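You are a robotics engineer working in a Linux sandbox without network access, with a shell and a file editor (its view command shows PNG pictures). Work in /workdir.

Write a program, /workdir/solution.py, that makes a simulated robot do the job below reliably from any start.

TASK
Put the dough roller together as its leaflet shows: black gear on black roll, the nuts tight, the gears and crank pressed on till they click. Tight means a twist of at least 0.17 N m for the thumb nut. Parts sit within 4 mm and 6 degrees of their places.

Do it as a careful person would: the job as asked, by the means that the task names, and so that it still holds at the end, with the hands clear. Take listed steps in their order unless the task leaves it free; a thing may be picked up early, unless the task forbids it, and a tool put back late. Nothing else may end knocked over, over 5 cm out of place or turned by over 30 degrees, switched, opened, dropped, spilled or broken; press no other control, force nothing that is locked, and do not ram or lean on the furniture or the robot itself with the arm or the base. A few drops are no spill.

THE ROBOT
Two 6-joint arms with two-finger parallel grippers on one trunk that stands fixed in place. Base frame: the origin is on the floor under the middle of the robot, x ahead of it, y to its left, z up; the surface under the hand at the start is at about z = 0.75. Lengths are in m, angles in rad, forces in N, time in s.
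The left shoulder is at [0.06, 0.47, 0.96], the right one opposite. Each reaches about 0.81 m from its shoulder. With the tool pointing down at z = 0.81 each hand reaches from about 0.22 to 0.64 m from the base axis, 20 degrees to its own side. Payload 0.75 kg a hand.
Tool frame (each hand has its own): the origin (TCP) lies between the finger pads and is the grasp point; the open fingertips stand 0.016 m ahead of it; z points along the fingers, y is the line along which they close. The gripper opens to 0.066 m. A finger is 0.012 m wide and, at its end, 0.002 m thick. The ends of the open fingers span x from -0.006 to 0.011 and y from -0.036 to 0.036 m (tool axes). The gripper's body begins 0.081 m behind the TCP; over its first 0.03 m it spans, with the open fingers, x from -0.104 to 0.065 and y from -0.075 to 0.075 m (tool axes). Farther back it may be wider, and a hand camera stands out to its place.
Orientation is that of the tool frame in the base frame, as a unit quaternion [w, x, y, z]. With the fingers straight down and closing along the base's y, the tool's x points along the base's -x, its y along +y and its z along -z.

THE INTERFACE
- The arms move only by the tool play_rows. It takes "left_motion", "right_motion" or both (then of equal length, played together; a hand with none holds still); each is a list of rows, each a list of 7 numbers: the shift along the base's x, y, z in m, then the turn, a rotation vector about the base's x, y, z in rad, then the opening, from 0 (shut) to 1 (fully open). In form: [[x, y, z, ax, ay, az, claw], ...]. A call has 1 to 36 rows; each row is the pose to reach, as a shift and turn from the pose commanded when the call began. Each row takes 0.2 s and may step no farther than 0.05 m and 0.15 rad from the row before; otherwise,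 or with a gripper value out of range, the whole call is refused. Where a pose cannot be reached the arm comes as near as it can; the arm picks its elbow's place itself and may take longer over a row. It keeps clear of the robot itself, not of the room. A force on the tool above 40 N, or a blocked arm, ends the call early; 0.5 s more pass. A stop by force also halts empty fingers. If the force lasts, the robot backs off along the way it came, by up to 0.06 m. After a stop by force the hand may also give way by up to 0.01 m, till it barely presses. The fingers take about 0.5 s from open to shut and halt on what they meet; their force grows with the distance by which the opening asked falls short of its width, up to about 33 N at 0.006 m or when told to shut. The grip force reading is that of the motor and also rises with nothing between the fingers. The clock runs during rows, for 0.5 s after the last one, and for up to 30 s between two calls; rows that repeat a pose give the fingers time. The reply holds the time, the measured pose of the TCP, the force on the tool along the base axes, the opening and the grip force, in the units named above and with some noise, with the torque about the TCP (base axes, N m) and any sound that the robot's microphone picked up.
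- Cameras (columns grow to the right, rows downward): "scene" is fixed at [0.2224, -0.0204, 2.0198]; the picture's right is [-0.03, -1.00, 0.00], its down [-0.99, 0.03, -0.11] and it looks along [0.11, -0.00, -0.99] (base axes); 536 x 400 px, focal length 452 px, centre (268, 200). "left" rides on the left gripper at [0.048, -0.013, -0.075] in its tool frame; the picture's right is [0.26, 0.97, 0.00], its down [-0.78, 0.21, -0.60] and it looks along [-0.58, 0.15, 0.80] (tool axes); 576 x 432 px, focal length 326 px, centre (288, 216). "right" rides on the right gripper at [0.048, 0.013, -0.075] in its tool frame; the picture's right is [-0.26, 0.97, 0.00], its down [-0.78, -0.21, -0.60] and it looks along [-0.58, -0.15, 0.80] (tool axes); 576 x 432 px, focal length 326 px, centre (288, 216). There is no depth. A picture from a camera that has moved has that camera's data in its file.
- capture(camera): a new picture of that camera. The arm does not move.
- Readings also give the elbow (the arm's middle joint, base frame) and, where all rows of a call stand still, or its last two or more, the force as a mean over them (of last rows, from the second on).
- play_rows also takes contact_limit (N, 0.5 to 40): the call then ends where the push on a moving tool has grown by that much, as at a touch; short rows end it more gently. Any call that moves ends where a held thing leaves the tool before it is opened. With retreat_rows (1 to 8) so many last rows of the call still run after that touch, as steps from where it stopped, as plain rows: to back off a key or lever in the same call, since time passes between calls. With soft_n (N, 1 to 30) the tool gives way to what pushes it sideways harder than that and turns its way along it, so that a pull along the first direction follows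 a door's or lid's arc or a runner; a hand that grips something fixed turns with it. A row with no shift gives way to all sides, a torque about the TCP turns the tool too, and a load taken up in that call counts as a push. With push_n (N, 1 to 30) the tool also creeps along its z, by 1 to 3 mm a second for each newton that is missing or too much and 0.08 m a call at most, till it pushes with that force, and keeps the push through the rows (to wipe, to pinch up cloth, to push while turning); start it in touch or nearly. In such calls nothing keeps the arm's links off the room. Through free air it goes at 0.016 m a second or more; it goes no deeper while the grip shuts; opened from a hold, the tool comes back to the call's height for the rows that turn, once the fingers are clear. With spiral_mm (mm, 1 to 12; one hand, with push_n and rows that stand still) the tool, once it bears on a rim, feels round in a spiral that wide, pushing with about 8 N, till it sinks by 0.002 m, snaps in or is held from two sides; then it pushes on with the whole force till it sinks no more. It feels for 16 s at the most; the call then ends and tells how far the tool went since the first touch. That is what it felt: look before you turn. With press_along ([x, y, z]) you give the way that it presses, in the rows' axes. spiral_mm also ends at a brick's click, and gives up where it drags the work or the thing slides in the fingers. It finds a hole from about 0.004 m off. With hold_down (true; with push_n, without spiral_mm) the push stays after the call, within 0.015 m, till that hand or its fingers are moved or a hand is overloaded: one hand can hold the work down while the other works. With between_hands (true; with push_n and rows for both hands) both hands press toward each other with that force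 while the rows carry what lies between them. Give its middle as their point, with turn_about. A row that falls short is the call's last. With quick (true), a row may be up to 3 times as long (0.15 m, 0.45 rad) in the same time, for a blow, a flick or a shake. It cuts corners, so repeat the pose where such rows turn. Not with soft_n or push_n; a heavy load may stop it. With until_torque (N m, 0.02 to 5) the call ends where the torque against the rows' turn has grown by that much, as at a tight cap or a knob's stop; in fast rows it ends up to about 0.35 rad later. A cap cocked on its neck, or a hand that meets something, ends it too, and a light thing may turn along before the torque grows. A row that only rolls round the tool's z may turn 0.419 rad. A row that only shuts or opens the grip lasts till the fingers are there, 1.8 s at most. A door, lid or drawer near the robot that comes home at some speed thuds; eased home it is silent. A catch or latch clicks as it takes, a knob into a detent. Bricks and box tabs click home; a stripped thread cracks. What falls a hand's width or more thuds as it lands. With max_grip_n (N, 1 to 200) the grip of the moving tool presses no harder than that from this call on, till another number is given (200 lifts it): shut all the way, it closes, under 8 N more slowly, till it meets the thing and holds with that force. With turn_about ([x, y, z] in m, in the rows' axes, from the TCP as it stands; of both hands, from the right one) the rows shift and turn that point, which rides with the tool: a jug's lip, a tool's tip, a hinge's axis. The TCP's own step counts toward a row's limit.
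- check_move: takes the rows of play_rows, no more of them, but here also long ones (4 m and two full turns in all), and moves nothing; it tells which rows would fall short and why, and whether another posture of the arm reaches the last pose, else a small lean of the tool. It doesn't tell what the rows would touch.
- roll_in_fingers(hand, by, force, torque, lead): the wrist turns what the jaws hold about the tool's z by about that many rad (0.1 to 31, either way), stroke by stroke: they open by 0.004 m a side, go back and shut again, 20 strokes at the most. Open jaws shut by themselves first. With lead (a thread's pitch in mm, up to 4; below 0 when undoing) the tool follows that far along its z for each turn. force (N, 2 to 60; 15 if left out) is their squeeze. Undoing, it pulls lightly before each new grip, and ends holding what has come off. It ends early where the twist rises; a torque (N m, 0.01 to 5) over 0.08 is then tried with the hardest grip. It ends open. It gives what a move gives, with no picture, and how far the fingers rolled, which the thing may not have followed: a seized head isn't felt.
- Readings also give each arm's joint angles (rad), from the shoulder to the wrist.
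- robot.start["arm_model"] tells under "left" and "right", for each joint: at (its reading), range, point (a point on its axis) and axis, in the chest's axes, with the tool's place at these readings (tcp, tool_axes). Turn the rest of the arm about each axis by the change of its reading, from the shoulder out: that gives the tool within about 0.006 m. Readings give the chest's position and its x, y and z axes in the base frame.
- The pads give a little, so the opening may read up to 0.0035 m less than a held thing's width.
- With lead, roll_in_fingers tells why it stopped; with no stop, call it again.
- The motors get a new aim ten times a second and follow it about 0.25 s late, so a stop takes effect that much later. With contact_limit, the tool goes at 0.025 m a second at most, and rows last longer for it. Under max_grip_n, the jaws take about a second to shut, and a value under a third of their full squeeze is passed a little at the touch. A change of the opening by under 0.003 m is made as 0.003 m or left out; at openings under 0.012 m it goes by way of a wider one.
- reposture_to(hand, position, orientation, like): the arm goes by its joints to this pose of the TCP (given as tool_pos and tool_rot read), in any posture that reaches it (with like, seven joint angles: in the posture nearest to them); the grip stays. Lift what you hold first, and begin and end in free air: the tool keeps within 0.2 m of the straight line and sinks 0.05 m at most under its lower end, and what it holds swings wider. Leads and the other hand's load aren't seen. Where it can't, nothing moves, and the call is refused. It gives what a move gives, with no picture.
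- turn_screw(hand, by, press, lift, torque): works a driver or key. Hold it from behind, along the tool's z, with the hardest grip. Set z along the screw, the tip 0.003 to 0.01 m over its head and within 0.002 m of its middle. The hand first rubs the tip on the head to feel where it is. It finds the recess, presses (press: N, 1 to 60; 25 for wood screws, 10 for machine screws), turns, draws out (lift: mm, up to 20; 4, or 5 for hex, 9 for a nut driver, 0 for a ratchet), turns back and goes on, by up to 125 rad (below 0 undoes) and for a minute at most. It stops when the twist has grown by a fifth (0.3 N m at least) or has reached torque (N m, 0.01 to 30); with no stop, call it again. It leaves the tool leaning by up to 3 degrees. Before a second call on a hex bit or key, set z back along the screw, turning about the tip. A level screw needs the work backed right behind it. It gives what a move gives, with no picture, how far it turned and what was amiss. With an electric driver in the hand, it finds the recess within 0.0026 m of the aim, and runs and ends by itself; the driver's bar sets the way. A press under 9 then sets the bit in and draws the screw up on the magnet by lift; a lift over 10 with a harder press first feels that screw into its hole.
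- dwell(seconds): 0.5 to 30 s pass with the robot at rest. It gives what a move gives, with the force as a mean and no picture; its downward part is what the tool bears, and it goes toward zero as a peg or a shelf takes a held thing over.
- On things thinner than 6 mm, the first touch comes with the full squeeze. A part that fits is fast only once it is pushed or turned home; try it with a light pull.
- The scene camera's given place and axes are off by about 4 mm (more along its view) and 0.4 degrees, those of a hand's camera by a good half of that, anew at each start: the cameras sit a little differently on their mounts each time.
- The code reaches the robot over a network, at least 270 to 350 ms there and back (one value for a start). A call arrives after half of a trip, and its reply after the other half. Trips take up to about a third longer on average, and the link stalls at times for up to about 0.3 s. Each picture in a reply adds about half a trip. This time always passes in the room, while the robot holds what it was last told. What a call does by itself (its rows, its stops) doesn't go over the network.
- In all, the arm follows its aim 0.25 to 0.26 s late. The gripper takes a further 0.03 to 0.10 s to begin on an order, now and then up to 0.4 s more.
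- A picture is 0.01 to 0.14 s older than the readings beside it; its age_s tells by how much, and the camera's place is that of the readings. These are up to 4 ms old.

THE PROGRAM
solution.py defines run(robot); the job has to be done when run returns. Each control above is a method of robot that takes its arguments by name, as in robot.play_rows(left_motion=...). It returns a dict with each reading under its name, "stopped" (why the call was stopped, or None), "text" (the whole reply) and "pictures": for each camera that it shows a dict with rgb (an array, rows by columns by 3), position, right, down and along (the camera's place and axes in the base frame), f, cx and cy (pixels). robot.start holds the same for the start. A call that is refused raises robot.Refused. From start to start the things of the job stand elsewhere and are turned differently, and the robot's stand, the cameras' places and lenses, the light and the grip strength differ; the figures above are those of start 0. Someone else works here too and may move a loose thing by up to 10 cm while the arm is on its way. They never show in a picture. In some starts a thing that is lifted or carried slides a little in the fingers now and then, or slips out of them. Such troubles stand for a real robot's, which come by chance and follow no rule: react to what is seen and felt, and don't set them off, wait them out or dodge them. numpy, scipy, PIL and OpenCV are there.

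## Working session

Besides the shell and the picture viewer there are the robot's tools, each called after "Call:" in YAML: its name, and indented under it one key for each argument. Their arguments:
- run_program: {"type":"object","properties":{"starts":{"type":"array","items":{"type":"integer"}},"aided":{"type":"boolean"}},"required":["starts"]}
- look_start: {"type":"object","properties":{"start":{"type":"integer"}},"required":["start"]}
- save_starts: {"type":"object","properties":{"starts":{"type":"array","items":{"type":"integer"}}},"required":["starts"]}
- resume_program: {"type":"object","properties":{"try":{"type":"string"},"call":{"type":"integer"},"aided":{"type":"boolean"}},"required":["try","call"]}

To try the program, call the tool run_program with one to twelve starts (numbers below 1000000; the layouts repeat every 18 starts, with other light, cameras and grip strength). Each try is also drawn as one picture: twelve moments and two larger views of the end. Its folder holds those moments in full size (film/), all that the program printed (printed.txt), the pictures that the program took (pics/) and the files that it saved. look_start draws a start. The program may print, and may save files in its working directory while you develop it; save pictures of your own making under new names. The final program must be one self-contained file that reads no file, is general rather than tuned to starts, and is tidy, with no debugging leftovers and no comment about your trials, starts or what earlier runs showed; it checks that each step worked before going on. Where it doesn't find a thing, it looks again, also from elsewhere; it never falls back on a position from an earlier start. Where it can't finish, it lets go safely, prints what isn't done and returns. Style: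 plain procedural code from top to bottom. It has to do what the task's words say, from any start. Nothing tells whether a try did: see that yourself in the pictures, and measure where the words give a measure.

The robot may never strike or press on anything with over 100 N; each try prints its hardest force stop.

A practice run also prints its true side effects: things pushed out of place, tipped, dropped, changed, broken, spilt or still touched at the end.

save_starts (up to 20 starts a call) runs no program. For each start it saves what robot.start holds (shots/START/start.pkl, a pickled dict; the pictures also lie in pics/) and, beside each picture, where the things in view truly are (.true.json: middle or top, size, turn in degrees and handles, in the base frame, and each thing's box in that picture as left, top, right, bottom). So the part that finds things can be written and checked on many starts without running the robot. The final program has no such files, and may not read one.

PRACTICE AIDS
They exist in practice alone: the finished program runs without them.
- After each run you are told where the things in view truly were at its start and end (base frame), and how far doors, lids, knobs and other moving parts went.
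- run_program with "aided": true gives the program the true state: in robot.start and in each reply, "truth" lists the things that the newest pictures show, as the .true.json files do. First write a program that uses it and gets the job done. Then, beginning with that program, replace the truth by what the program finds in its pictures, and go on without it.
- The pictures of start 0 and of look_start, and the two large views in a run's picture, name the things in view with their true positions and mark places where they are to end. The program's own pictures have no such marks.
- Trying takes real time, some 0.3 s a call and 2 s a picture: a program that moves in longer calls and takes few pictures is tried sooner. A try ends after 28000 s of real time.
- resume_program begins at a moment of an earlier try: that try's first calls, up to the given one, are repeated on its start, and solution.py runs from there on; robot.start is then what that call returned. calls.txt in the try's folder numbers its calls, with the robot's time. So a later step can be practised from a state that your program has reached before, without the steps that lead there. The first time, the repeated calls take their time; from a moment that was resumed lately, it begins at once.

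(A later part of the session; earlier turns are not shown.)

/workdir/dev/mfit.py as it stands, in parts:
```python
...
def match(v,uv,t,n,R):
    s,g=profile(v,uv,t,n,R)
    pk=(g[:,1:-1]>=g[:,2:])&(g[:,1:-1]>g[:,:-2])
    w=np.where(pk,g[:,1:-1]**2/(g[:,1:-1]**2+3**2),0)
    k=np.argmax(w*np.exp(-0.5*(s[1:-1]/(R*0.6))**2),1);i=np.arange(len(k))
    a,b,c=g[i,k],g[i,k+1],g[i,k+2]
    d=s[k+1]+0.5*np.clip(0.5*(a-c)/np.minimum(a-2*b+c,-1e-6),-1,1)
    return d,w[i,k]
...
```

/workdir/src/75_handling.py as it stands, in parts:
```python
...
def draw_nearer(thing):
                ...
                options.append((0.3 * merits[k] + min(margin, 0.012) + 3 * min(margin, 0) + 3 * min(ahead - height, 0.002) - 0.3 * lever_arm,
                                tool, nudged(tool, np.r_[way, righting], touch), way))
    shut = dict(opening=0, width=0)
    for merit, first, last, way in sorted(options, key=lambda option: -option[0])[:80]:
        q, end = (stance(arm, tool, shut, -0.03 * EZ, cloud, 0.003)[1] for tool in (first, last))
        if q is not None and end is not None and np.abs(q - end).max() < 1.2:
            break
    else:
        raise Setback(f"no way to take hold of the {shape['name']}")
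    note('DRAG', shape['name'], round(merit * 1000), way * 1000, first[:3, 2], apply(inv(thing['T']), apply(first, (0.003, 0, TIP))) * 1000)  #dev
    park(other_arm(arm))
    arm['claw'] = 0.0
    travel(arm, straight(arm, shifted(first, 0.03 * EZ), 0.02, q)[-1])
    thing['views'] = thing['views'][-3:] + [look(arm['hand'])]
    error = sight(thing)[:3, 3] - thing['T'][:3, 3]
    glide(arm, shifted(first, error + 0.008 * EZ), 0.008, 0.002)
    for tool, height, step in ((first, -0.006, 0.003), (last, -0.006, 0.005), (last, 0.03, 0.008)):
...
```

Call:
run_program:
  starts: [7,9,10,11,12,13,14,15,16,17]
  aided: true

```text
start 7: the program ran to its end; ended at 4333 s after 1942 calls; force stops 0; side effects: none; picture: runs/021_start7/film.png
truly, at the start (base frame, m): roller frame middle [0.464, 0.044, 0.807], turned -96.0 degrees; flour catcher middle [0.57, -0.196, 0.767], turned -178.0 degrees; finger guard middle [0.705, 0.325, 0.752], turned -100.0 degrees; feed chute middle [0.633, 0.162, 0.765], turned 124.0 degrees; bearing block middle [0.29, -0.178, 0.771], turned -128.0 degrees; clamp bar middle [0.425, -0.53, 0.764], turned -120.0 degrees; bearing block middle [0.724, -0.286, 0.763], turned 4.0 degrees; clamp bar middle [0.375, -0.35, 0.768], turned -90.0 degrees; drive roll middle [0.315, 0.334, 0.779], turned -178.0 degrees; idler roll middle [0.376, 0.35, 0.779], turned -178.0 degrees; gear cover middle [0.44, -0.181, 0.814], turned -10.0 degrees; thumb nut middle [0.431, -0.286, 0.766], turned 91.0 degrees; thumb nut middle [0.564, -0.446, 0.766], turned -22.0 degrees; thumb nut middle [0.534, -0.599, 0.758], turned 148.0 degrees; thumb nut middle [0.368, -0.282, 0.766], turned -73.0 degrees; white roll gear middle [0.445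, -0.41, 0.775], turned -180.0 degrees
truly, at the end (base frame, m): roller frame middle [0.399, 0.006, 0.807], turned -92.0 degrees; flour catcher middle [0.401, 0.005, 0.771], turned 88.0 degrees; finger guard middle [0.728, 0.32, 0.752], turned -102.0 degrees; feed chute middle [0.448, 0.005, 0.853], turned -92.0 degrees; bearing block middle [0.397, -0.063, 0.829], turned -92.0 degrees; clamp bar middle [0.402, 0.077, 0.852], turned 88.0 degrees; bearing block middle [0.401, 0.076, 0.829], turned 88.0 degrees; clamp bar middle [0.396, -0.064, 0.852], turned 88.0 degrees; drive roll middle [0.383, -0.017, 0.834], turned -1.0 degrees; idler roll middle [0.415, -0.005, 0.834], turned -1.0 degrees; gear cover middle [0.395, -0.092, 0.818], turned -92.0 degrees; thumb nut middle [0.358, 0.078, 0.858], turned -121.0 degrees; thumb nut middle [0.353, -0.062, 0.858], turned -32.0 degrees; thumb nut middle [0.446, 0.075, 0.858], turned 147.0 degrees; thumb nut middle [0.441, -0.065, 0.858], turned 41.0 degrees; white roll gear middle [0.381, -0.089, 0.834], turned -1.0 degrees
not done ['guard'] 4333

start 9: the program ran to its end; ended at 6521 s after 2624 calls; force stops 0; side effects: ro crank on the floor; ro guard is still touched; picture: runs/021_start9/film.png
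truly, at the start (base frame, m): roller frame middle [0.504, -0.018, 0.807], turned -95.0 degrees; flour catcher middle [0.681, -0.084, 0.759], turned 106.0 degrees; finger guard middle [0.671, 0.073, 0.752], turned 37.0 degrees; feed chute middle [0.691, 0.279, 0.769], turned -121.0 degrees; bearing block middle [0.366, -0.484, 0.771], turned -37.0 degrees; clamp bar middle [0.371, -0.324, 0.768], turned -4.0 degrees; bearing block middle [0.36, -0.144, 0.763], turned 147.0 degrees; clamp bar middle [0.425, -0.4, 0.768], turned -90.0 degrees; drive roll middle [0.387, 0.31, 0.779], turned 172.0 degrees; idler roll middle [0.45, 0.316, 0.779], turned 172.0 degrees; gear cover middle [0.571, -0.525, 0.814], turned -163.0 degrees; thumb nut middle [0.475, -0.294, 0.766], turned -80.0 degrees; thumb nut middle [0.757, -0.427, 0.758], turned 11.0 degrees; thumb nut middle [0.419, -0.334, 0.766], turned 20.0 degrees; thumb nut middle [0.674, -0.378, 0.761], turned -29.0 degrees; white roll gear middle [0.495, -0.46, 0.775], turned 180.0 degrees
truly, at the end (base frame, m): roller frame middle [0.396, 0.019, 0.807], turned -93.0 degrees; flour catcher middle [0.398, 0.02, 0.771], turned 88.0 degrees; finger guard middle [0.359, 0.002, 0.883], turned -109.0 degrees; feed chute middle [0.691, 0.279, 0.769], turned -121.0 degrees; bearing block middle [0.393, -0.051, 0.829], turned 87.0 degrees; clamp bar middle [0.394, -0.05, 0.852], turned -93.0 degrees; bearing block middle [0.401, 0.089, 0.829], turned -93.0 degrees; clamp bar middle [0.399, 0.089, 0.852], turned -93.0 degrees; drive roll middle [0.381, -0.005, 0.834], turned 177.0 degrees; idler roll middle [0.412, 0.008, 0.834], turned -3.0 degrees; gear cover middle [0.392, -0.079, 0.818], turned -93.0 degrees; thumb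 nut middle [0.437, -0.053, 0.858], turned 10.0 degrees; thumb nut middle [0.757, -0.427, 0.758], turned 11.0 degrees; thumb nut middle [0.349, -0.048, 0.859], turned -80.0 degrees; thumb nut middle [0.51, 0.465, 0.758], turned -113.0 degrees; hand crank middle [0.245, -0.257, 0.01], turned 125.0 degrees
not done ['nut', 'nut', 'crank', 'guard', 'chute'] 6521

start 10: the program ran to its end; ended at 704 s after 304 calls; force stops 0; side effects: ro pan is still touched; picture: runs/021_start10/film.png
truly, at the start (base frame, m): roller frame middle [0.522, -0.027, 0.807], turned -92.0 degrees; flour catcher middle [0.365, -0.05, 0.759], turned 162.0 degrees; finger guard middle [0.517, 0.392, 0.756], turned 30.0 degrees; feed chute middle [0.665, 0.236, 0.782], turned 65.0 degrees; bearing block middle [0.328, -0.285, 0.769], turned -25.0 degrees; clamp bar middle [0.425, -0.35, 0.768], turned -90.0 degrees; bearing block middle [0.714, -0.163, 0.763], turned 28.0 degrees; clamp bar middle [0.425, -0.4, 0.768], turned -90.0 degrees; drive roll middle [0.379, 0.259, 0.779], turned -174.0 degrees; idler roll middle [0.439, 0.28, 0.779], turned -174.0 degrees; gear cover middle [0.509, -0.267, 0.814], turned 147.0 degrees; thumb nut middle [0.322, -0.162, 0.758], turned 21.0 degrees; thumb nut middle [0.4, -0.615, 0.758], turned -109.0 degrees; thumb nut middle [0.6, -0.593, 0.758], turned 52.0 degrees; thumb nut middle [0.684, -0.436, 0.762], turned 83.0 degrees; white roll gear middle [0.495, -0.46, 0.775], turned 180.0 degrees
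truly, at the end (base frame, m): roller frame middle [0.404, -0.007, 0.807], turned -89.0 degrees; flour catcher middle [0.424, 0.011, 0.893], turned -90.0 degrees; finger guard middle [0.517, 0.392, 0.756], turned 30.0 degrees; feed chute middle [0.665, 0.236, 0.782], turned 65.0 degrees; bearing block middle [0.328, -0.285, 0.769], turned -25.0 degrees; clamp bar middle [0.425, -0.35, 0.768], turned -90.0 degrees; bearing block middle [0.714, -0.163, 0.763], turned 28.0 degrees; clamp bar middle [0.425, -0.4, 0.768], turned -90.0 degrees; drive roll middle [0.379, 0.259, 0.779], turned -174.0 degrees; idler roll middle [0.439, 0.28, 0.779], turned -174.0 degrees; gear cover middle [0.509, -0.267, 0.814], turned 147.0 degrees; thumb nut middle [0.322, -0.162, 0.758], turned 21.0 degrees; thumb nut middle [0.4, -0.615, 0.758], turned -109.0 degrees; thumb nut middle [0.6, -0.593, 0.758], turned 52.0 degrees; thumb nut middle [0.684, -0.436, 0.762], turned 83.0 degrees; white roll gear middle [0.495, -0.46, 0.775], turned 180.0 degrees
not done ['tray', 'block', 'block', 'idler roll', 'drive roll', 'bar', 'bar', 'nut', 'nut', 'nut', 'nut', 'black gear', 'white gear', 'cover', 'crank', 'guard', 'chute'] 704

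start 11: the program ran to its end; ended at 3084 s after 1392 calls; force stops 0; side effects: none; picture: runs/021_start11/film.png
truly, at the start (base frame, m): roller frame middle [0.447, 0.042, 0.807], turned -89.0 degrees; flour catcher middle [0.577, -0.543, 0.763], turned -96.0 degrees; finger guard middle [0.651, 0.074, 0.752], turned -62.0 degrees; feed chute middle [0.612, 0.388, 0.775], turned -171.0 degrees; bearing block middle [0.295, 0.095, 0.763], turned 104.0 degrees; clamp bar middle [0.616, -0.194, 0.768], turned -110.0 degrees; bearing block middle [0.311, -0.104, 0.763], turned 81.0 degrees; clamp bar middle [0.375, -0.35, 0.768], turned -90.0 degrees; drive roll middle [0.303, 0.334, 0.779], turned 178.0 degrees; idler roll middle [0.366, 0.346, 0.779], turned 178.0 degrees; gear cover middle [0.738, -0.296, 0.806], turned 7.0 degrees; thumb nut middle [0.496, -0.193, 0.766], turned -74.0 degrees; thumb nut middle [0.46, -0.53, 0.758], turned 62.0 degrees; thumb nut middle [0.572, -0.26, 0.766], turned 81.0 degrees; thumb nut middle [0.401, -0.296, 0.766], turned 28.0 degrees; white roll gear middle [0.445, -0.41, 0.775], turned 180.0 degrees
truly, at the end (base frame, m): roller frame middle [0.397, 0.01, 0.807], turned -91.0 degrees; flour catcher middle [0.399, 0.011, 0.771], turned -92.0 degrees; finger guard middle [0.363, 0.009, 0.838], turned -91.0 degrees; feed chute middle [0.446, 0.009, 0.853], turned -91.0 degrees; bearing block middle [0.397, 0.08, 0.829], turned 89.0 degrees; clamp bar middle [0.397, 0.079, 0.852], turned -91.0 degrees; bearing block middle [0.396, -0.06, 0.829], turned 89.0 degrees; clamp bar middle [0.396, -0.06, 0.852], turned -91.0 degrees; drive roll middle [0.381, -0.014, 0.834], turned -1.0 degrees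; idler roll middle [0.412, 0.0, 0.834], turned -1.0 degrees; gear cover middle [0.395, -0.088, 0.818], turned -91.0 degrees; thumb nut middle [0.354, 0.08, 0.858], turned 81.0 degrees; thumb nut middle [0.44, -0.061, 0.858], turned -170.0 degrees; thumb nut middle [0.352, -0.06, 0.858], turned 77.0 degrees; thumb nut middle [0.442, 0.079, 0.858], turned 88.0 degrees; white roll gear middle [0.38, -0.086, 0.834], turned 179.0 degrees
not done [] 3084

start 12: the program ran to its end; ended at 4007 s after 1428 calls; force stops 0; side effects: none; picture: runs/021_start12/film.png
truly, at the start (base frame, m): roller frame middle [0.548, 0.035, 0.807], turned -85.0 degrees; flour catcher middle [0.631, -0.186, 0.767], turned -58.0 degrees; finger guard middle [0.73, 0.306, 0.752], turned 88.0 degrees; feed chute middle [0.706, 0.173, 0.769], turned 60.0 degrees; bearing block middle [0.4, -0.057, 0.763], turned 22.0 degrees; clamp bar middle [0.41, -0.244, 0.768], turned -166.0 degrees; bearing block middle [0.442, -0.523, 0.767], turned -153.0 degrees; clamp bar middle [0.483, -0.345, 0.768], turned -90.0 degrees; drive roll middle [0.411, 0.321, 0.779], turned 178.0 degrees; idler roll middle [0.473, 0.333, 0.779], turned 178.0 degrees; gear cover middle [0.801, -0.405, 0.806], turned 131.0 degrees; thumb nut middle [0.603, -0.577, 0.758], turned -108.0 degrees; thumb nut middle [0.443, -0.435, 0.766], turned -88.0 degrees; thumb nut middle [0.621, -0.494, 0.766], turned -18.0 degrees; thumb nut middle [0.682, -0.392, 0.766], turned -180.0 degrees; white roll gear middle [0.553, -0.405, 0.775], turned 180.0 degrees
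truly, at the end (base frame, m): roller frame middle [0.415, 0.002, 0.807], turned -90.0 degrees; flour catcher middle [0.416, -0.001, 0.774], turned -92.0 degrees; finger guard middle [0.726, 0.337, 0.752], turned 89.0 degrees; feed chute middle [0.464, 0.002, 0.853], turned -90.0 degrees; bearing block middle [0.414, 0.072, 0.829], turned 91.0 degrees; clamp bar middle [0.415, 0.072, 0.852], turned 90.0 degrees; bearing block middle [0.416, -0.067, 0.829], turned -90.0 degrees; clamp bar middle [0.417, -0.068, 0.852], turned 91.0 degrees; drive roll middle [0.4, -0.022, 0.834], turned 1.0 degrees; idler roll middle [0.431, -0.008, 0.834], turned 1.0 degrees; gear cover middle [0.416, -0.096, 0.818], turned -89.0 degrees; thumb nut middle [0.588, -0.577, 0.761], turned -101.0 degrees; thumb nut middle [0.372, -0.068, 0.858], turned -39.0 degrees; thumb nut middle [0.46, -0.068, 0.858], turned -146.0 degrees; thumb nut middle [0.563, -0.316, 0.766], turned -67.0 degrees; white roll gear middle [0.401, -0.094, 0.834], turned 1.0 degrees
not done ['nut', 'nut', 'guard'] 4007

start 13: the program ran to its end; ended at 1171 s after 440 calls; force stops 0; side effects: none; picture: runs/021_start13/film.png
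truly, at the start (base frame, m): roller frame middle [0.557, 0.042, 0.807], turned -86.0 degrees; flour catcher middle [0.534, -0.192, 0.767], turned -38.0 degrees; finger guard middle [0.514, 0.41, 0.772], turned 88.0 degrees; feed chute middle [0.747, 0.424, 0.769], turned -40.0 degrees; bearing block middle [0.41, -0.09, 0.763], turned -46.0 degrees; clamp bar middle [0.734, -0.198, 0.766], turned 138.0 degrees; bearing block middle [0.746, -0.337, 0.766], turned 49.0 degrees; clamp bar middle [0.475, -0.35, 0.768], turned -90.0 degrees; drive roll middle [0.408, 0.338, 0.779], turned -179.0 degrees; idler roll middle [0.469, 0.353, 0.779], turned -178.0 degrees; gear cover middle [0.689, -0.451, 0.814], turned 104.0 degrees; thumb nut middle [0.477, -0.58, 0.758], turned 62.0 degrees; thumb nut middle [0.483, -0.529, 0.758], turned 164.0 degrees; thumb nut middle [0.412, -0.565, 0.758], turned 56.0 degrees; thumb nut middle [0.672, -0.543, 0.758], turned 90.0 degrees; white roll gear middle [0.545, -0.41, 0.775], turned 180.0 degrees
truly, at the end (base frame, m): roller frame middle [0.412, 0.005, 0.807], turned -89.0 degrees; flour catcher middle [0.412, 0.006, 0.771], turned -90.0 degrees; finger guard middle [0.514, 0.41, 0.772], turned 88.0 degrees; feed chute middle [0.747, 0.424, 0.769], turned -40.0 degrees; bearing block middle [0.413, -0.065, 0.829], turned 91.0 degrees; clamp bar middle [0.734, -0.198, 0.766], turned 138.0 degrees; bearing block middle [0.786, -0.332, 0.763], turned 21.0 degrees; clamp bar middle [0.475, -0.35, 0.768], turned -90.0 degrees; drive roll middle [0.408, 0.338, 0.779], turned -179.0 degrees; idler roll middle [0.469, 0.353, 0.779], turned -178.0 degrees; gear cover middle [0.69, -0.451, 0.814], turned 104.0 degrees; thumb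 nut middle [0.477, -0.58, 0.758], turned 62.0 degrees; thumb nut middle [0.483, -0.529, 0.758], turned 164.0 degrees; thumb nut middle [0.412, -0.565, 0.758], turned 56.0 degrees; thumb nut middle [0.672, -0.543, 0.758], turned 90.0 degrees; white roll gear middle [0.549, -0.409, 0.775], turned -169.0 degrees
not done ['block', 'idler roll', 'drive roll', 'bar', 'bar', 'nut', 'nut', 'nut', 'nut', 'black gear', 'white gear', 'cover', 'crank', 'guard', 'chute'] 1171

start 14: the program ran to its end; ended at 3368 s after 1586 calls; force stops 0; side effects: none; picture: runs/021_start14/film.png
truly, at the start (base frame, m): roller frame middle [0.455, -0.066, 0.807], turned -95.0 degrees; flour catcher middle [0.476, -0.332, 0.767], turned -179.0 degrees; finger guard middle [0.561, 0.342, 0.756], turned 5.0 degrees; feed chute middle [0.649, 0.297, 0.775], turned -6.0 degrees; bearing block middle [0.663, -0.288, 0.763], turned 50.0 degrees; clamp bar middle [0.512, -0.231, 0.76], turned 86.0 degrees; bearing block middle [0.302, -0.158, 0.763], turned -132.0 degrees; clamp bar middle [0.375, -0.45, 0.768], turned -90.0 degrees; drive roll middle [0.322, 0.236, 0.779], turned -178.0 degrees; idler roll middle [0.384, 0.252, 0.779], turned -178.0 degrees; gear cover middle [0.398, -0.682, 0.806], turned 112.0 degrees; thumb nut middle [0.266, -0.555, 0.758], turned -65.0 degrees; thumb nut middle [0.276, -0.436, 0.76], turned -170.0 degrees; thumb nut middle [0.522, -0.67, 0.758], turned 167.0 degrees; thumb nut middle [0.343, -0.581, 0.766], turned -116.0 degrees; white roll gear middle [0.445, -0.51, 0.775], turned 180.0 degrees
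truly, at the end (base frame, m): roller frame middle [0.378, -0.108, 0.807], turned -90.0 degrees; flour catcher middle [0.379, -0.106, 0.771], turned -90.0 degrees; finger guard middle [0.524, 0.404, 0.752], turned -3.0 degrees; feed chute middle [0.427, -0.108, 0.853], turned -90.0 degrees; bearing block middle [0.378, -0.177, 0.829], turned -90.0 degrees; clamp bar middle [0.379, -0.037, 0.852], turned 90.0 degrees; bearing block middle [0.378, -0.037, 0.829], turned -90.0 degrees; clamp bar middle [0.379, -0.177, 0.852], turned 90.0 degrees; drive roll middle [0.362, -0.131, 0.834], turned 180.0 degrees; idler roll middle [0.394, -0.118, 0.834], turned 0.0 degrees; gear cover middle [0.378, -0.206, 0.818], turned -90.0 degrees; thumb nut middle [0.423, -0.038, 0.858], turned 93.0 degrees; thumb nut middle [0.422, -0.178, 0.858], turned 174.0 degrees; thumb nut middle [0.334, -0.177, 0.858], turned -144.0 degrees; thumb nut middle [0.335, -0.037, 0.858], turned 109.0 degrees; white roll gear middle [0.362, -0.203, 0.834], turned 0.0 degrees
not done ['guard'] 3368

start 15: the program ran to its end; ended at 3409 s after 1545 calls; force stops 0; side effects: none; picture: runs/021_start15/film.png
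truly, at the start (base frame, m): roller frame middle [0.46, -0.084, 0.807], turned -89.0 degrees; flour catcher middle [0.582, -0.305, 0.767], turned 79.0 degrees; finger guard middle [0.507, 0.229, 0.788], turned -88.0 degrees; feed chute middle [0.668, 0.228, 0.769], turned -6.0 degrees; bearing block middle [0.641, -0.084, 0.763], turned 56.0 degrees; clamp bar middle [0.311, -0.641, 0.764], turned -149.0 degrees; bearing block middle [0.462, -0.66, 0.763], turned 164.0 degrees; clamp bar middle [0.372, -0.441, 0.768], turned -90.0 degrees; drive roll middle [0.334, 0.224, 0.779], turned -178.0 degrees; idler roll middle [0.396, 0.24, 0.779], turned -178.0 degrees; gear cover middle [0.565, -0.674, 0.806], turned 49.0 degrees; thumb nut middle [0.443, -0.279, 0.766], turned 177.0 degrees; thumb nut middle [0.347, -0.363, 0.766], turned -57.0 degrees; thumb nut middle [0.694, -0.407, 0.758], turned -94.0 degrees; thumb nut middle [0.446, -0.373, 0.766], turned -143.0 degrees; white roll gear middle [0.442, -0.501, 0.775], turned -180.0 degrees
truly, at the end (base frame, m): roller frame middle [0.37, -0.108, 0.807], turned -90.0 degrees; flour catcher middle [0.373, -0.106, 0.771], turned -90.0 degrees; finger guard middle [0.337, -0.108, 0.837], turned -90.0 degrees; feed chute middle [0.419, -0.109, 0.853], turned -90.0 degrees; bearing block middle [0.37, -0.177, 0.829], turned 90.0 degrees; clamp bar middle [0.371, -0.177, 0.852], turned -90.0 degrees; bearing block middle [0.371, -0.037, 0.829], turned -90.0 degrees; clamp bar middle [0.371, -0.038, 0.852], turned 90.0 degrees; drive roll middle [0.355, -0.131, 0.834], turned 0.0 degrees; idler roll middle [0.386, -0.118, 0.834], turned 0.0 degrees; gear cover middle [0.37, -0.206, 0.818], turned -90.0 degrees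; thumb nut middle [0.326, -0.177, 0.858], turned -96.0 degrees; thumb nut middle [0.415, -0.038, 0.858], turned -168.0 degrees; thumb nut middle [0.414, -0.178, 0.858], turned -142.0 degrees; thumb nut middle [0.327, -0.037, 0.858], turned 155.0 degrees; black roll gear middle [0.386, -0.204, 0.834], turned 180.0 degrees
not done [] 3409

start 16: the program ran to its end; ended at 2756 s after 1274 calls; force stops 0; side effects: none; picture: runs/021_start16/film.png
truly, at the start (base frame, m): roller frame middle [0.475, 0.04, 0.807], turned -90.0 degrees; flour catcher middle [0.629, -0.086, 0.759], turned -168.0 degrees; finger guard middle [0.322, 0.106, 0.752], turned 157.0 degrees; feed chute middle [0.584, 0.409, 0.776], turned 65.0 degrees; bearing block middle [0.336, -0.106, 0.763], turned 122.0 degrees; clamp bar middle [0.375, -0.3, 0.768], turned -90.0 degrees; bearing block middle [0.455, -0.172, 0.771], turned 26.0 degrees; clamp bar middle [0.375, -0.35, 0.768], turned -90.0 degrees; drive roll middle [0.303, 0.315, 0.779], turned -180.0 degrees; idler roll middle [0.365, 0.33, 0.779], turned -180.0 degrees; gear cover middle [0.396, -0.556, 0.806], turned 125.0 degrees; thumb nut middle [0.302, -0.444, 0.766], turned 20.0 degrees; thumb nut middle [0.293, -0.261, 0.766], turned -29.0 degrees; thumb nut middle [0.287, -0.333, 0.766], turned 142.0 degrees; thumb nut middle [0.51, -0.58, 0.758], turned 48.0 degrees; white roll gear middle [0.445, -0.41, 0.775], turned -180.0 degrees
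truly, at the end (base frame, m): roller frame middle [0.403, 0.008, 0.807], turned -91.0 degrees; flour catcher middle [0.405, 0.011, 0.771], turned 89.0 degrees; finger guard middle [0.369, 0.008, 0.837], turned -91.0 degrees; feed chute middle [0.451, 0.006, 0.854], turned -91.0 degrees; bearing block middle [0.4, -0.061, 0.829], turned -91.0 degrees; clamp bar middle [0.405, 0.078, 0.852], turned -92.0 degrees; bearing block middle [0.404, 0.079, 0.829], turned -91.0 degrees; clamp bar middle [0.401, -0.061, 0.852], turned 88.0 degrees; drive roll middle [0.386, -0.015, 0.834], turned -1.0 degrees; idler roll middle [0.417, -0.002, 0.834], turned -1.0 degrees; gear cover middle [0.4, -0.09, 0.818], turned -91.0 degrees; thumb nut middle [0.36, 0.079, 0.858], turned -74.0 degrees; thumb nut middle [0.357, -0.061, 0.858], turned -178.0 degrees; thumb nut middle [0.445, -0.063, 0.858], turned 0.0 degrees; thumb nut middle [0.448, 0.077, 0.858], turned -16.0 degrees; white roll gear middle [0.384, -0.087, 0.834], turned -1.0 degrees
not done [] 2756

start 17: the program ran to its end; ended at 6560 s after 2621 calls; force stops 6, the hardest at 40 N; side effects: ro gear on the floor; picture: runs/021_start17/film.png
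truly, at the start (base frame, m): roller frame middle [0.524, -0.055, 0.807], turned -90.0 degrees; flour catcher middle [0.676, -0.305, 0.766], turned 88.0 degrees; finger guard middle [0.356, -0.012, 0.752], turned 98.0 degrees; feed chute middle [0.618, -0.085, 0.771], turned 95.0 degrees; bearing block middle [0.474, -0.359, 0.771], turned 85.0 degrees; clamp bar middle [0.391, -0.58, 0.768], turned 125.0 degrees; bearing block middle [0.357, -0.161, 0.763], turned 138.0 degrees; clamp bar middle [0.425, -0.45, 0.768], turned -90.0 degrees; drive roll middle [0.387, 0.231, 0.779], turned -179.0 degrees; idler roll middle [0.448, 0.246, 0.779], turned -179.0 degrees; gear cover middle [0.732, -0.51, 0.766], turned -78.0 degrees; thumb nut middle [0.455, -0.284, 0.766], turned -45.0 degrees; thumb nut middle [0.543, -0.58, 0.766], turned -97.0 degrees; thumb nut middle [0.308, -0.391, 0.758], turned -51.0 degrees; thumb nut middle [0.467, -0.65, 0.758], turned 12.0 degrees; white roll gear middle [0.495, -0.51, 0.775], turned 180.0 degrees
truly, at the end (base frame, m): roller frame middle [0.526, -0.041, 0.807], turned -90.0 degrees; flour catcher middle [0.507, -0.041, 0.776], turned 95.0 degrees; finger guard middle [0.374, 0.042, 0.752], turned 89.0 degrees; feed chute middle [0.624, -0.071, 0.771], turned 91.0 degrees; clamp bar middle [0.527, -0.111, 0.852], turned -90.0 degrees; bearing block middle [0.526, 0.029, 0.829], turned 91.0 degrees; clamp bar middle [0.527, 0.028, 0.852], turned -90.0 degrees; drive roll middle [0.511, -0.065, 0.834], turned -180.0 degrees; idler roll middle [0.542, -0.051, 0.834], turned 1.0 degrees; gear cover middle [0.527, -0.139, 0.818], turned -90.0 degrees; thumb nut middle [0.517, -0.231, 0.758], turned 44.0 degrees; thumb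 nut middle [0.547, -0.625, 0.758], turned -90.0 degrees; thumb nut middle [0.302, -0.211, 0.758], turned -30.0 degrees; thumb nut middle [0.483, -0.111, 0.858], turned -163.0 degrees; white roll gear middle [0.508, 1.037, 0.015], turned -36.0 degrees; hand crank middle [0.512, -0.183, 0.808], turned 180.0 degrees
not done ['tray', 'nut', 'nut', 'nut', 'white gear', 'guard', 'chute'] 6560
```

```bash
cd /workdir && for s in 7 9 10 11 12 13 14 15 16 17; do echo "== $s"; grep -h "SETBACK\|GIVEN UP\|NOT DONE\|FRAME MOVED\|Traceback" runs/021_start$s/trace.txt | sed 's/ cpu[0-9]* p[0-9]*//; s/^\[\([0-9]*\) [0-9]*s\]/\1/' | awk '{k=$0; sub(/^[0-9]+ /,"",k); if(k==p){n++}else{if(p!="")printf "%s %s%s; ",f,p,(n>1?" x" n:""); p=k; n=1; f=$1}}END{printf "%s %s%s\n",f,p,(n>1?" x" n:"")}' | sed 's/SETBACK //g; s/no way to take hold of/NOWAY/g; s/the //g' | cut -c1-1100; done; cat runs/021_start*/trace.txt | grep "  entry" | sed 's/.*entry //' | python3 -c "
import sys,re,collections
C=collections.defaultdict(list)
for l in sys.stdin:
    m=re.match(r'([a-z ]+) (\d) ',l);C[m[1]].append(int(m[2]))
for k,v in C.items(): print(k,[v.count(i) for i in range(7)])
"
```

```text
== 7
311 tray does not go in; 665 block is not where it was; 1670 stopped: stopped in row 9 (right hand): held thing left tool; commanded pose is now measured one; 1670 RECOVERY crank has slipped out of fingers; 1746 fingers missed guard x6; 1862 GIVEN UP guard
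== 9
623 bar does not go in; 799 stopped: stopped in row 8 (right hand): held thing left tool; commanded pose is now measured one; 799 RECOVERY nut has slipped out of fingers; 1213 GIVEN UP nut; 1560 cover does not go in; 1896 STEP crank NOT DONE x4; 2171 crank is not to be found x3; 2395 GIVEN UP crank; 2621 out of reach; 2622 RECOVERY out of reach
== 10
236 STEP tray NOT DONE; 293 out of reach; 302 RECOVERY out of reach x6; 303 GIVEN UP tray
== 11
160 tray has turned too far in fingers; 1039 fingers missed white gear
== 12
745 nut is not where it was x8; 952 GIVEN UP nut; 1088 fingers missed cover; 1379 GIVEN UP guard
== 13
434 NOWAY block x2; 438 GIVEN UP block
== 14
368 tray does not go in; 1213 stopped: stopped in row 8 (right hand): held thing left tool; commanded pose is now measured one; 1213 RECOVERY white gear has slipped out of fingers; 1248 stopped: stopped in row 10 (right hand): held thing left tool; commanded pose is now measured one; 1248 RECOVERY white gear has slipped out of fingers; 1517 GIVEN UP guard
== 15
382 tray does not go in; 510 block is not where it was x2
== 16
 
== 17
113 NOWAY chute x5; 390 tray does not go in; 662 STEP tray NOT DONE; 744 out of reach; 753 RECOVERY no free way; 757 RECOVERY stopped: stopped in row 6 (right hand): held thing left tool; commanded pose is now measured one; 760 RECOVERY tray has slipped out of fingers; 780 NOWAY tray; 780 GIVEN UP tray; 1357 nut is not where it was; 1505 GIVEN UP nut; 1581 STEP black gear NOT DONE; 1583 black gear is not where it was; 1626 fingers missed white gear; 1677 NOWAY white gear; 1797 white gear is not to be found x2; 2011 NOWAY white gear; 2128 white gear is not to be found x2; 2250 GIVEN UP white gear; 2424 frame is not where it was
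tray [16, 13, 9, 6, 6, 5, 4]
block [17, 2, 0, 0, 0, 0, 0]
idler roll [8, 0, 0, 0, 0, 0, 0]
drive roll [8, 0, 0, 0, 0, 0, 0]
bar [17, 3, 2, 1, 1, 1, 1]
nut [25, 7, 5, 1, 1, 1, 0]
black gear [8, 0, 0, 0, 0, 0, 0]
white gear [7, 0, 0, 0, 0, 0, 0]
cover [10, 3, 3, 2, 2, 2, 1]
crank [9, 1, 0, 0, 0, 0, 0]
guard [4, 2, 0, 0, 0, 0, 0]
chute [6, 2, 0, 0, 0, 0, 0]
```

```bash
cd /workdir && for s in 7 9 10 11 12 14 15 16; do echo "== $s"; grep -h "PLAN tray\|entry tray\|STEP tray\|second look" runs/021_start$s/trace.txt | awk '/STEP tray done/{print;exit}{print}' | sed 's/ cpu[0-9]* p[0-9]*//; s/^\[\([0-9]*\) [0-9]*s\]/\1/; s/  entry tray//; s/of 3.0//' | cut -c1-130 | head -12; done
```

```text
== 7
140 PLAN tray 1.2 right [-12.   60.5  12. ] [ 0.01  0.08 -1.  ] [ 0.09 -0.   -1.  ] [0. 0.]
187  0 43.4 seen (-0.8 -0.5 42.8) 
208  1 59.3 seen (-1.4 -0.1 58.7) 
214   second look 0.64 [434 383   0] [0.59 0.74 0.  ] [ 0.15 -0.98  0.62  1.11  1.11 -0.35] at [399.  13. 855.] up [ 0.04 -0.03  1
230  2 63.1 seen (-1.6 0.3 63.1) 
244  3 77.2 seen (0.3 1.4 77.2) 
257  4 71.5 seen (-1.9 2.9 71.5) 
286  5 65.9 seen (-2.2 -1.0 65.9) 
310  6 62.0 seen (0.3 -1.2 62.0) 
322 PLAN tray 1.2 right [12.  60.5 12. ] [-0.   -0.02 -1.  ] [ 0.09 -0.   -1.  ] [0. 0.]
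370  0 21.1 seen (-0.3 -0.4 20.8) 
392  1 60.6 seen (-0.7 0.4 60.6) 
== 9
136 PLAN tray 5.7 right [45.5  0.  12. ] [ 0.67  0.25 -0.7 ] [ 0.3   0.64 -0.7 ] None
161 PLAN tray 1.2 right [12.  60.5 12. ] [ 0.04  0.08 -1.  ] [ 0.09  0.   -1.  ] [0. 0.]
208  0 3.0 seen (-0.1 1.8 5.1) 
242  1 -2.8 seen (6.8 0.7 -0.0) 
248 STEP tray done
== 10
127 PLAN tray 2.5 left [-12.   60.5  12. ] [ 0.08 -0.04 -1.  ] [ 0.09  0.   -1.  ] [0. 0.]
175  0 6.0 seen (1.6 0.7 5.4) 
189  1 74.5 seen (-2.7 0.8 74.6) 
196   second look 0.79 [312   0] [0.8 0. ] [ 4.28 -0.84 -6.01 -1.9  -1.85 -0.46] at [409.  -7. 846.] up [-0.05  0.03  1.  ] err [2
226  2 2.3 seen (1.8 2.1 2.1) 
236 STEP tray NOT DONE
236 PLAN tray 1.3 left [12.  60.5 12. ] [ 0.08 -0.01 -1.  ] [ 0.09  0.   -1.  ] [0. 0.]
271  0 12.1 seen (8.3 0.5 12.1) 
== 11
148 PLAN tray 1.2 right [12.  60.5 12. ] [ 0.08  0.08 -0.99] [ 0.09 -0.   -1.  ] [0. 0.]
171 PLAN tray 1.2 right [-12.   60.5  12. ] [ 0.03 -0.01 -1.  ] [ 0.09 -0.   -1.  ] [0. 0.]
222  0 9.9 seen (-5.3 1.8 8.4) 
241  1 75.4 seen (-1.8 -1.1 75.4) 
247   second look 0.56 [437 429   0] [0.55 0.62 0.  ] [ 8.08 -1.54 -5.   -2.11 -2.2   0.45] at [398.   1. 848.] up [-0.09  0.03  1
295  2 3.5 seen (2.1 0.2 2.8) 
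301 STEP tray done
== 12
135 PLAN tray 1.2 right [-12.   60.5  12. ] [ 0.08  0.05 -1.  ] [ 0.09  0.   -1.  ] [0. 0.]
178  0 19.3 seen (-0.9 0.3 19.3) 
205  1 17.6 seen (-1.0 0.7 17.6) 
213   second look 0.53 [248 336  41] [0.46 0.6  0.65] [-0.52 -0.5   0.63 -2.51  0.62  1.08] at [414.   5. 851.] up [0.02 0.04 1.  
247  2 11.7 seen (-4.3 2.5 11.7) 
278  3 75.6 seen (-1.0 1.6 75.6) 
307  4 1.7 seen (-5.5 0.8 1.7) 
317 STEP tray done
== 14
140 PLAN tray 1.2 right [-12.   60.5  12. ] [ 0.    0.09 -1.  ] [-0.09  0.   -1.  ] [0. 0.]
177  0 59.2 seen (-2.5 2.2 59.4) 
213  1 12.2 seen (-1.1 1.2 12.2) 
221   second look 0.32 [227 341   0] [0.44 0.26 0.  ] [ 3.32 -2.26  5.04  0.54  1.47 -0.49] at [ 376. -110.  852.] up [-0.03  0.02
251  2 17.9 seen (2.7 3.0 17.9) 
278  3 20.8 seen (0.9 3.7 20.8) 
309  4 16.2 seen (-0.7 3.7 16.2) 
343  5 31.9 seen (-2.2 -0.7 31.9) 
367  6 54.5 seen (0.7 -0.9 54.5) 
380 PLAN tray 4.5 right [45.5  0.  12. ] [ 0.26  0.07 -0.96] [ 0.27 -0.06 -0.96] None
405 PLAN tray 1.2 right [12.  60.5 12. ] [ 0.08 -0.04 -1.  ] [-0.09  0.   -1.  ] [0. 0.]
480  0 1.8 seen (0.5 -0.1 0.5) 
== 15
107 PLAN tray 1.2 right [-12.   60.5  12. ] [ 0.1  -0.02 -1.  ] [-0.09  0.   -1.  ] [0. 0.]
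159  0 4.3 seen (-6.5 2.8 3.9) 
205  1 6.2 seen (-0.4 1.5 6.2) 
212   second look 0.46 [332 333   0] [0.69 0.26 0.  ] [ 1.03  0.55  1.41  1.49 -1.61 -0.67] at [374. -98. 857.] up [0.01 0.03 1.  
240  2 68.7 seen (0.8 1.0 68.7) 
267  3 65.8 seen (2.7 0.8 65.8) 
315  4 11.5 seen (-3.1 4.0 11.5) 
353  5 25.3 seen (0.6 0.0 25.3) 
381  6 46.5 seen (-0.7 -1.1 46.5) 
394 PLAN tray 1.2 right [-12.   60.5  12. ] [ 0.08 -0.11 -0.99] [-0.09  0.   -1.  ] [0. 0.]
443  0 2.3 seen (-1.0 1.2 2.3) 
449 STEP tray done
== 16
148 PLAN tray 4.7 right [ 0.  60.5 12. ] [ 0.47  0.17 -0.86] [ 0.08 -0.5  -0.86] None
170 PLAN tray 1.2 right [12.  60.5 12. ] [-0. -0. -1.] [ 0.09 -0.   -1.  ] [0. 0.]
198  0 62.9 seen (0.2 -0.1 62.8) 
232  1 3.7 seen (-3.3 2.2 3.0) 
238 STEP tray done
```

```bash
cd /workdir && cat dev/tw.sh; dev/tw.sh 21 7 100 215 'line_up' 420 | grep -v "  frame" | head -24
```

```text
#!/bin/bash
# tw.sh RUN START a b [exclude regex] [width]: trace window
f=$(printf "/workdir/runs/%03d_start%s/trace.txt" $1 $2)
awk -F'[][ ]' -v a=$3 -v b=$4 '$2>=a && $2<=b' $f | sed -E 's/ [0-9]+s cpu[0-9]+ p[0-9]+//; s/ +/ /g; s/\[ /[/g; s/array//g; s/-0\. /0 /g; s/([0-9]\.[0-9])[0-9]+( |\])/\1\2/g' | grep -vE "${5:-line_up}" | cut -c1-${6:-150}
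[100] frame refit [0.6 0.6 0.7 0.7 0.6 0.7] [3.3 0.6 1.7 3.8 0.5 0.5] at [406. 13. 807.] up [0. 0. 1.] err [-1. 5. 0.] tilt 0
[102] frame 0.6 0.6 [433] [-0.4 -0.6 0.5 -0.0 0.2 0.1 ]
[106] frame 0.7 0.7 [500] [1.2 1.2 0.3 -0.0 -0.0 0.0]
[111] grip 25.0 of 24.8
[112] grip 25.0 of 24.8
[112] drag [-8.9 -5. 0. 0.0 0.0 3.9] [0. 0. 0.] [[1.2, -1.9, 2.5], [3.0, 2.7, 0.9]]
[113] drag [-5.4 -4.0 0. 0.0 0.0 2.4] [-4.3 -3.2 0. ] [[4.2, 4.1, 0.8], [1.8, 2.8, -6.4]]
[114] drag [-2.6 -2.9 0. 0.0 0.0 1.3] [-6.4 -5.6 0. ] [[2.7, 7.2, -1.0], [3.6, 5.4, -2.7]]
[115] drag [-1.3 -1.5 0. 0.0 0.0 1.4 ] [-7.5 -6.8 0. ] [[5.6, 8.4, 0.0], [8.2, 8.9, 0.4]]
[136] frame refit [0.6 0.7 0.7 0.7 0.7 0.7] [0.7 3.5 13.8 1.3 1.5 3.7] at [399. 11. 807.] up [0. 0 1.] err [0 5. 0.] tilt 0
[140] inspect tray 0.7 at [570. -190. 768.] up [-0.0 0.0 1. ] err [0 6. 1.] tilt 0
[140] PLAN tray 1.2 right [-12. 60.5 12. ] [0.0 0.0 -1. ] [0.0 0 -1. ] [0. 0.]
[142] sight 0.7 175 [1.2 0.7 -1.9]
[144] sight 0.8 116 [1.1 1.5 -0.8]
[155] at grasp [-0.4 -0.2 -0.2] 
[156] grip 1.9 of 4.2
[158] held 0.7 0.8 [43] 1 [-0.7 -0.1 -0.2 0.0 -0.0 0.0] [-1. -0.4 0.9 0.7 -1.8 -0.1] 1.9
[160] held 0.5 0.5 [43] 11 [-0.0 -0.3 -0.2 0.0 -0.0 -0.0] [-4.3 1.3 -4.6 -5.5 -14.1 -1.7] 1.9
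[160] frame 0.5 0.5 [22] [0.5 -1.0 0.0 -0.0 -0.0 -0.0]
[170] held 0.5 0.5 [43] 11 [-0.0 -0.2 -0.2 0.0 -0.0 -0.0] [-4.5 1.3 -4.5 -5.3 -14.3 -1.6] 1.9
[170] frame 0.4 0.4 [21] [0.3 -0.2 0.1 -0.0 -0.0 0.0]
[186] feel 3 (-0.5 -1.0 79.6) R(1.4 -0.5 79.1) (-3.6 -0.4 79.7) R(-1.9 0.9 78.2) (1.0 0.2 76.5) (0.9 -0.4 72.8) (1.5 -0.4 69.1) (-0.3 -0.1 65.7) (0.4 -0.2 60.9) (0.9 -0.4 57.2) (-2.6 1.5 57.6) R(-0.1 1.9 56.0) (0.6 -2.0 51.1) (-0.9 -1.5 48.5) (1.6 -2.4 43.6) (-1.7 0.8 44.0)
[187] held 0.5 0.5 [43] 11 [-0.0 -0.3 -0.2 0.0 -0.0 -0.0] [-1.0 -0.5 0.2 0.4 0.3 -0.2] 1.9
[187] frame 0.4 0.4 [32] [1.1 -0.0 0.6 -0.0 -0.0 -0.0]
```

```bash
cd /workdir && dev/tw.sh 21 12 135 310 'line_up' 900 | grep "feel" | head -4; echo;  dev/tw.sh 21 15 107 310 'line_up' 900 | grep "feel" | head -3; echo; dev/tw.sh 21 9 1400 1600 'line_up' 900 | grep "feel" | head -3
```

```text
[177] feel 3 (-0.5 -1.0 75.0) (0.6 0.7 70.7) (-1.0 0.9 70.4) R(0.4 2.0 69.7) (0.3 0.4 65.5) (-0.7 -1.3 59.8) (1.1 -0.5 56.7) (-0.7 0.3 55.4) (-0.3 0.6 51.6) (-0.4 -0.5 48.3) (0.5 -0.3 43.2) (0.6 -0.4 38.4) (0.2 0.2 35.6) (-0.2 -0.1 31.0) (0.7 -0.7 28.1) (-1.1 0.8 27.7) R(2.0 1.5 25.9) (0.5 0.0 23.9) (-1.3 1.0 21.3) (0.0 0.2 20.2) R(2.1 1.7 18.6) (-0.7 0.2 19.1)
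[204] feel 3 (-0.2 -0.2 76.2) (-1.2 1.1 75.2) R(-0.6 2.9 76.5) (-1.0 0.2 71.7) (0.8 -0.5 67.6) (-0.8 0.8 67.3) R(1.0 2.6 65.8) (0.3 -1.0 59.5) (-0.8 0.6 57.7) (0.2 -0.7 53.9) (-1.2 1.2 53.5) R(0.6 4.0 52.2) (-0.6 1.0 49.7) (-0.7 0.7 46.2) (0.7 -0.4 40.9) (0.3 0.5 35.8) (1.2 -1.2 28.8) (0.0 0.5 27.1) (-0.7 -0.3 24.5) (0.7 0.8 20.2) (0.4 -0.3 17.3) (-0.8 0.6 17.4)
[246] feel 3 (-0.2 0.4 78.2) R(0.3 1.2 77.6) (-0.2 -0.1 70.4) (0.4 0.1 67.1) (0.1 -0.6 61.9) (-0.4 0.1 58.2) (-0.4 0.8 57.0) (-0.7 -0.2 53.8) (0.6 0.6 50.1) (-0.4 0.1 48.7) (-0.6 0.7 45.5) (0.9 -0.7 39.4) (0.7 -0.1 36.3) (-0.7 0.3 32.5) (-1.1 0.1 30.4) (1.3 -0.1 26.5) (0.2 0.1 22.9) (-0.4 0.2 19.9) (-0.4 0.1 16.0) (-0.7 0.5 13.2) (-0.1 0.4 10.9) (-0.4 0.2 11.7) R(0.5 2.0 11.9) (0.2 1.1 10.5) (0.3 0.8 9.9) R(1.5 2.2 9.5) (-1.7 2.0 9.5)
[277] feel 3 (-2.1 -0.6 77.8) (-2.0 -0.4 77.0) R(-2.8 -0.6 76.7) (-2.4 -0.6 77.4) R(-3.1 -0.3 78.1) (-2.6 0.1 76.7) (-2.4 -0.3 76.1) R(-3.2 -0.4 75.5) (-2.7 -0.2 75.5)

[158] feel 2 (-0.1 0.3 77.8) (-0.1 0.2 75.7) (-0.3 -0.0 73.3) (-0.7 0.7 71.5) (0.1 -0.3 68.1) (0.3 -0.3 65.1) (0.1 0.1 62.7) (-0.1 0.2 60.1) (-0.2 0.2 59.1) R(1.1 1.7 58.0) (0.2 -0.1 55.0) (-0.1 0.4 52.1) (0.6 -0.6 49.1) (0.4 -1.2 45.6) (-0.2 0.2 42.6) (-0.2 0.2 41.5) R(0.6 3.1 42.5) (-0.0 -0.2 37.1) (0.5 -1.3 32.9) (0.1 -0.4 29.9) (0.0 -0.3 27.1) (-0.5 0.1 24.4) (-0.8 0.3 21.3) (-0.9 0.6 18.6) (-1.1 0.8 16.0) (-0.7 0.1 13.6) (-0.8 0.1 10.7) (-0.3 0.1 7.5) (-0.1 -0.1 4.1) (-0.4 0.2 1.9) (-0.9 0.6 1.0)
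[204] feel 3 (0.5 0.7 76.3) (0.4 0.3 74.7) (1.1 0.4 71.9) (0.5 0.4 69.4) (0.9 0.6 67.3) (1.2 0.5 64.0) (1.6 0.1 60.1) (1.5 0.8 57.5) (1.6 0.2 53.9) (1.5 0.6 51.5) (1.4 -0.4 47.8) (1.3 1.3 45.7) (1.4 0.6 44.1) (1.7 0.5 41.2) (1.6 0.1 37.7) (1.4 0.7 36.4) (1.4 -0.2 33.6) (1.3 1.0 30.3) (-0.4 -0.8 26.3) (-1.0 0.3 24.2) (-0.2 -0.3 21.8) (-0.5 -0.5 19.3) (-0.4 -0.3 16.3) (-0.4 -0.2 13.4) (-0.8 -0.0 10.7) (-1.3 0.8 9.5) R(-0.9 1.4 10.5) (-0.2 1.0 9.0) (-0.3 0.9 8.7) R(1.1 2.5 9.1) (-0.1 1.4 9.2) R(1.8 3.6 9.7) (0.5 1.8 8.1) (0.4 1.7 6.5) (0.6 1.6 5.6)
[239] feel 3 (-0.2 -0.0 77.6) (-0.4 0.3 75.5) (-0.6 0.1 75.3) R(-0.7 1.4 75.7) (-0.6 0.3 73.6) (-0.9 0.4 73.3) R(-0.7 2.6 74.4) (-0.8 1.2 72.7) (-0.8 0.3 71.0) (-0.9 0.3 71.0) R(-0.4 2.9 71.1) (-0.6 0.8 69.9)

[1409] feel 3 (-0.3 -0.3 106.3) (0.1 0.4 103.8) (0.6 -0.1 99.7) (-0.1 1.4 97.3) (-0.1 1.6 96.3) R(1.5 2.1 95.4) (-0.4 1.8 95.2) R(0.7 3.9 94.7) (-1.7 1.5 94.2) R(1.5 3.3 93.9) (0.2 1.5 93.9)
[1437] feel 3 (-0.0 -0.7 107.0) (0.3 -0.8 105.2) (-0.0 -1.8 102.9) (-0.2 -0.3 100.9) (-1.0 1.8 100.3) R(0.1 1.7 100.2) (-0.5 1.3 99.7) R(1.2 2.1 99.4) (-0.7 1.0 99.2) R(1.7 2.7 99.5) (-0.3 1.5 99.3)
[1468] feel 3 (0.4 1.6 108.1) (-0.8 0.8 105.9) (-1.1 1.3 104.5) (0.1 -0.2 100.7) (-0.5 -0.4 99.3) (-1.0 0.7 97.7) (-1.0 0.8 95.6) (-1.9 1.5 95.2) R(-0.7 2.4 95.2) (-1.9 1.7 95.1) R(-0.4 3.2 94.7) (-0.8 2.0 94.6) R(1.6 4.5 93.9) (-1.8 0.6 93.8)
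```

```bash
cd /workdir && python3 dev/sn.py 21 12 135-320,held,seat,second 380; dev/tw.sh 21 12 135 320 'line_up|feel|  frame' 170 | cut -c1-150
```

```text
22
[135] inspect tray 0.7 at [630. -187. 766.] up [0 -0.0 1. ] err [-1. -1. -1.] tilt 0
[135] PLAN tray 1.2 right [-12. 60.5 12. ] [0.0 0.0 -1. ] [0.0 0. -1. ] [0. 0.]
[137] sight 0.8 126 [0.4 0.0 -2.0]
[139] sight 0.6 80 [0.5 -0.5 -1.4]
[143] at grasp [0.6 -0.0 0.8 ] 
[144] grip 1.9 of 4.2
[146] held 0.5 0.6 [42] 11 [0.6 -0.2 0.1 0.0 0.0 -0.1] [2.6 1.5 -6.1 -4.0 7.4 0.5] 1.9
[148] held 0.8 0.8 [43] 1 [0.0 -0.3 -0.0 0.0 0. -0.0] [-0.1 -0.3 0.0 0.4 0.0 -0.0] 1.9
[148] frame 0.0 0.0 [0] [0. 0. 0. 0. 0. 0.]
[153] held 0.8 0.8 [43] 1 [0.0 -0.3 -0.1 0.0 0.0 -0.0] [-0.0 -0.3 -0.0 0.3 0.1 -0.1 ] 1.9
[153] frame 0.0 0.0 [0] [0. 0. 0. 0. 0. 0.]
[178] held 0.7 0.7 [43] 1 [0.2 -0.2 -0.3 -0.0 0.0 -0.1] [0.2 -0.2 -0.8 -0.1 0.6 -0.0] 1.9
[178] frame 0.4 0.0 [25] [-0.1 -0.0 0.5 -0.0 0.0 -0.0]
[178] entry tray 0 19.3 seen (-0.9 0.3 19.3) of 3.0
[180] held 0.8 0.8 [43] 1 [0.0 -0.3 -0.0 0.0 0.0 -0.0] [-0.0 -0.3 -0.0 0.3 0.1 -0.1] 1.9
[180] frame 0.0 0.0 [0] [0. 0. 0. 0. 0. 0.]
[205] held 0.7 0.7 [43] 1 [0.2 -0.2 -0.3 -0.0 0.0 -0.1 ] [0.3 -0.1 -1.0 -0.2 0.7 -0.0] 1.9
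[205] frame 0.3 0.3 [25] [0.4 -0.0 0.5 -0.0 0.0 -0.0]
[205] entry tray 1 17.6 seen (-1.0 0.7 17.6) of 3.0
[213] held 0.7 0.8 [44] 1 [0.0 -0.3 -0.0 0.0 0 -0.0] [-0.1 -0.3 0.0 0.4 0.0 -0.0] 1.9
[213] frame 0.6 0.6 [500 500 0] [-0.2 -0.3 -0.0 0 0 -0.0]
[213] second look 0.5 [248 336 41] [0.4 0.6 0.6] [-0.5 -0.5 0.6 -2.5 0.6 1.0] at [414. 5. 851.] up [0.0 0.0 1. ] err [0. 1. 6.] tilt 8
[217] held 0.8 0.8 [43] 1 [0.0 -0.3 -0.0 0.0 0. -0.0] [-0.1 -0.3 0.0 0.4 0.0 -0.0] 1.9
[217] frame 0.0 0.0 [0] [0. 0. 0. 0. 0. 0.]
[247] held 0.7 0.7 [43] 11 [0.6 -0.3 -0.6 -0.0 0.1 -0.3 ] [2.7 -0.1 -3.2 -0.3 -0.1 -0.0] 1.9
[247] frame 0.3 0.3 [27] [1.0 0.0 -0.6 0.0 -0.1 0.0]
[247] entry tray 2 11.7 seen (-4.3 2.5 11.7) of 3.0
[249] held 0.6 0.8 [41] 11 [-0.0 -0.1 0.1 0.0 -0.0 -0.0] [1.0 -0.8 7.5 1.4 -12.2 -1.4] 1.9
[249] frame 0.4 0.4 [20] [-0.1 0.0 0 0.0 0.0 0.0]
[259] held 0.6 0.7 [42] 11 [0.3 -0.1 -0.0 0.0 0.0 -0.1] [2.2 0.1 -4.6 -2.3 2.4 -1.2] 2.2
[259] frame 0.0 0.0 [0] [0. 0. 0. 0. 0. 0.]
[278] held 0.7 0.7 [44] 1 [-0.0 0.0 -0.0 -0.0 -0.0 0.0] [0.8 0.1 -2.5 -1.4 1.6 -0.2] 2.6
[278] frame 0.0 0.0 [0] [0. 0. 0. 0. 0. 0.]
[278] entry tray 3 75.6 seen (-1.0 1.6 75.6) of 3.0
[280] held 0.7 0.7 [40] 1 [-1.0 0.1 -0.8 -0.1 -0.0 0.1] [0.2 0.0 -0.4 -0.1 0.2 0.1] 2.2
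[280] frame 0.0 0.0 [0] [0. 0. 0. 0. 0. 0.]
[307] held 0.4 0.5 [45] 11 [-0.2 0.2 0.1 -0.0 -0.0 0.0] [2.0 0.1 2.3 -2.5 -9.8 -0.4] 2.6
[307] frame 0.3 0.3 [22] [1.0 0.0 0.5 0.0 0 0.0]
[307] entry tray 4 1.7 seen (-5.5 0.8 1.7) of 3.0
[313] frame 0.6 0.6 [194 500] [-0.9 0.1 -0.3 0.1 0.1 -0.0]
[313] seat 0.5 0.5 [124 262] [-0.1 -1.3 -3.3 -3.1 -0.5 -1.8] truth (([3. , 1. , 3.5]), 3, None)
[317] frame 0.6 0.6 [166 500 500 500] [-0.3 -0.3 0.1 -0.0 0.0 0.0]
[317] seat 0.5 0.6 [149 346 380 450] [1.3 -0.0 0.6 -0.0 -1.7 -2.4] truth (([3. , 1. , 3.5]), 3, None)
[317] STEP tray done
```

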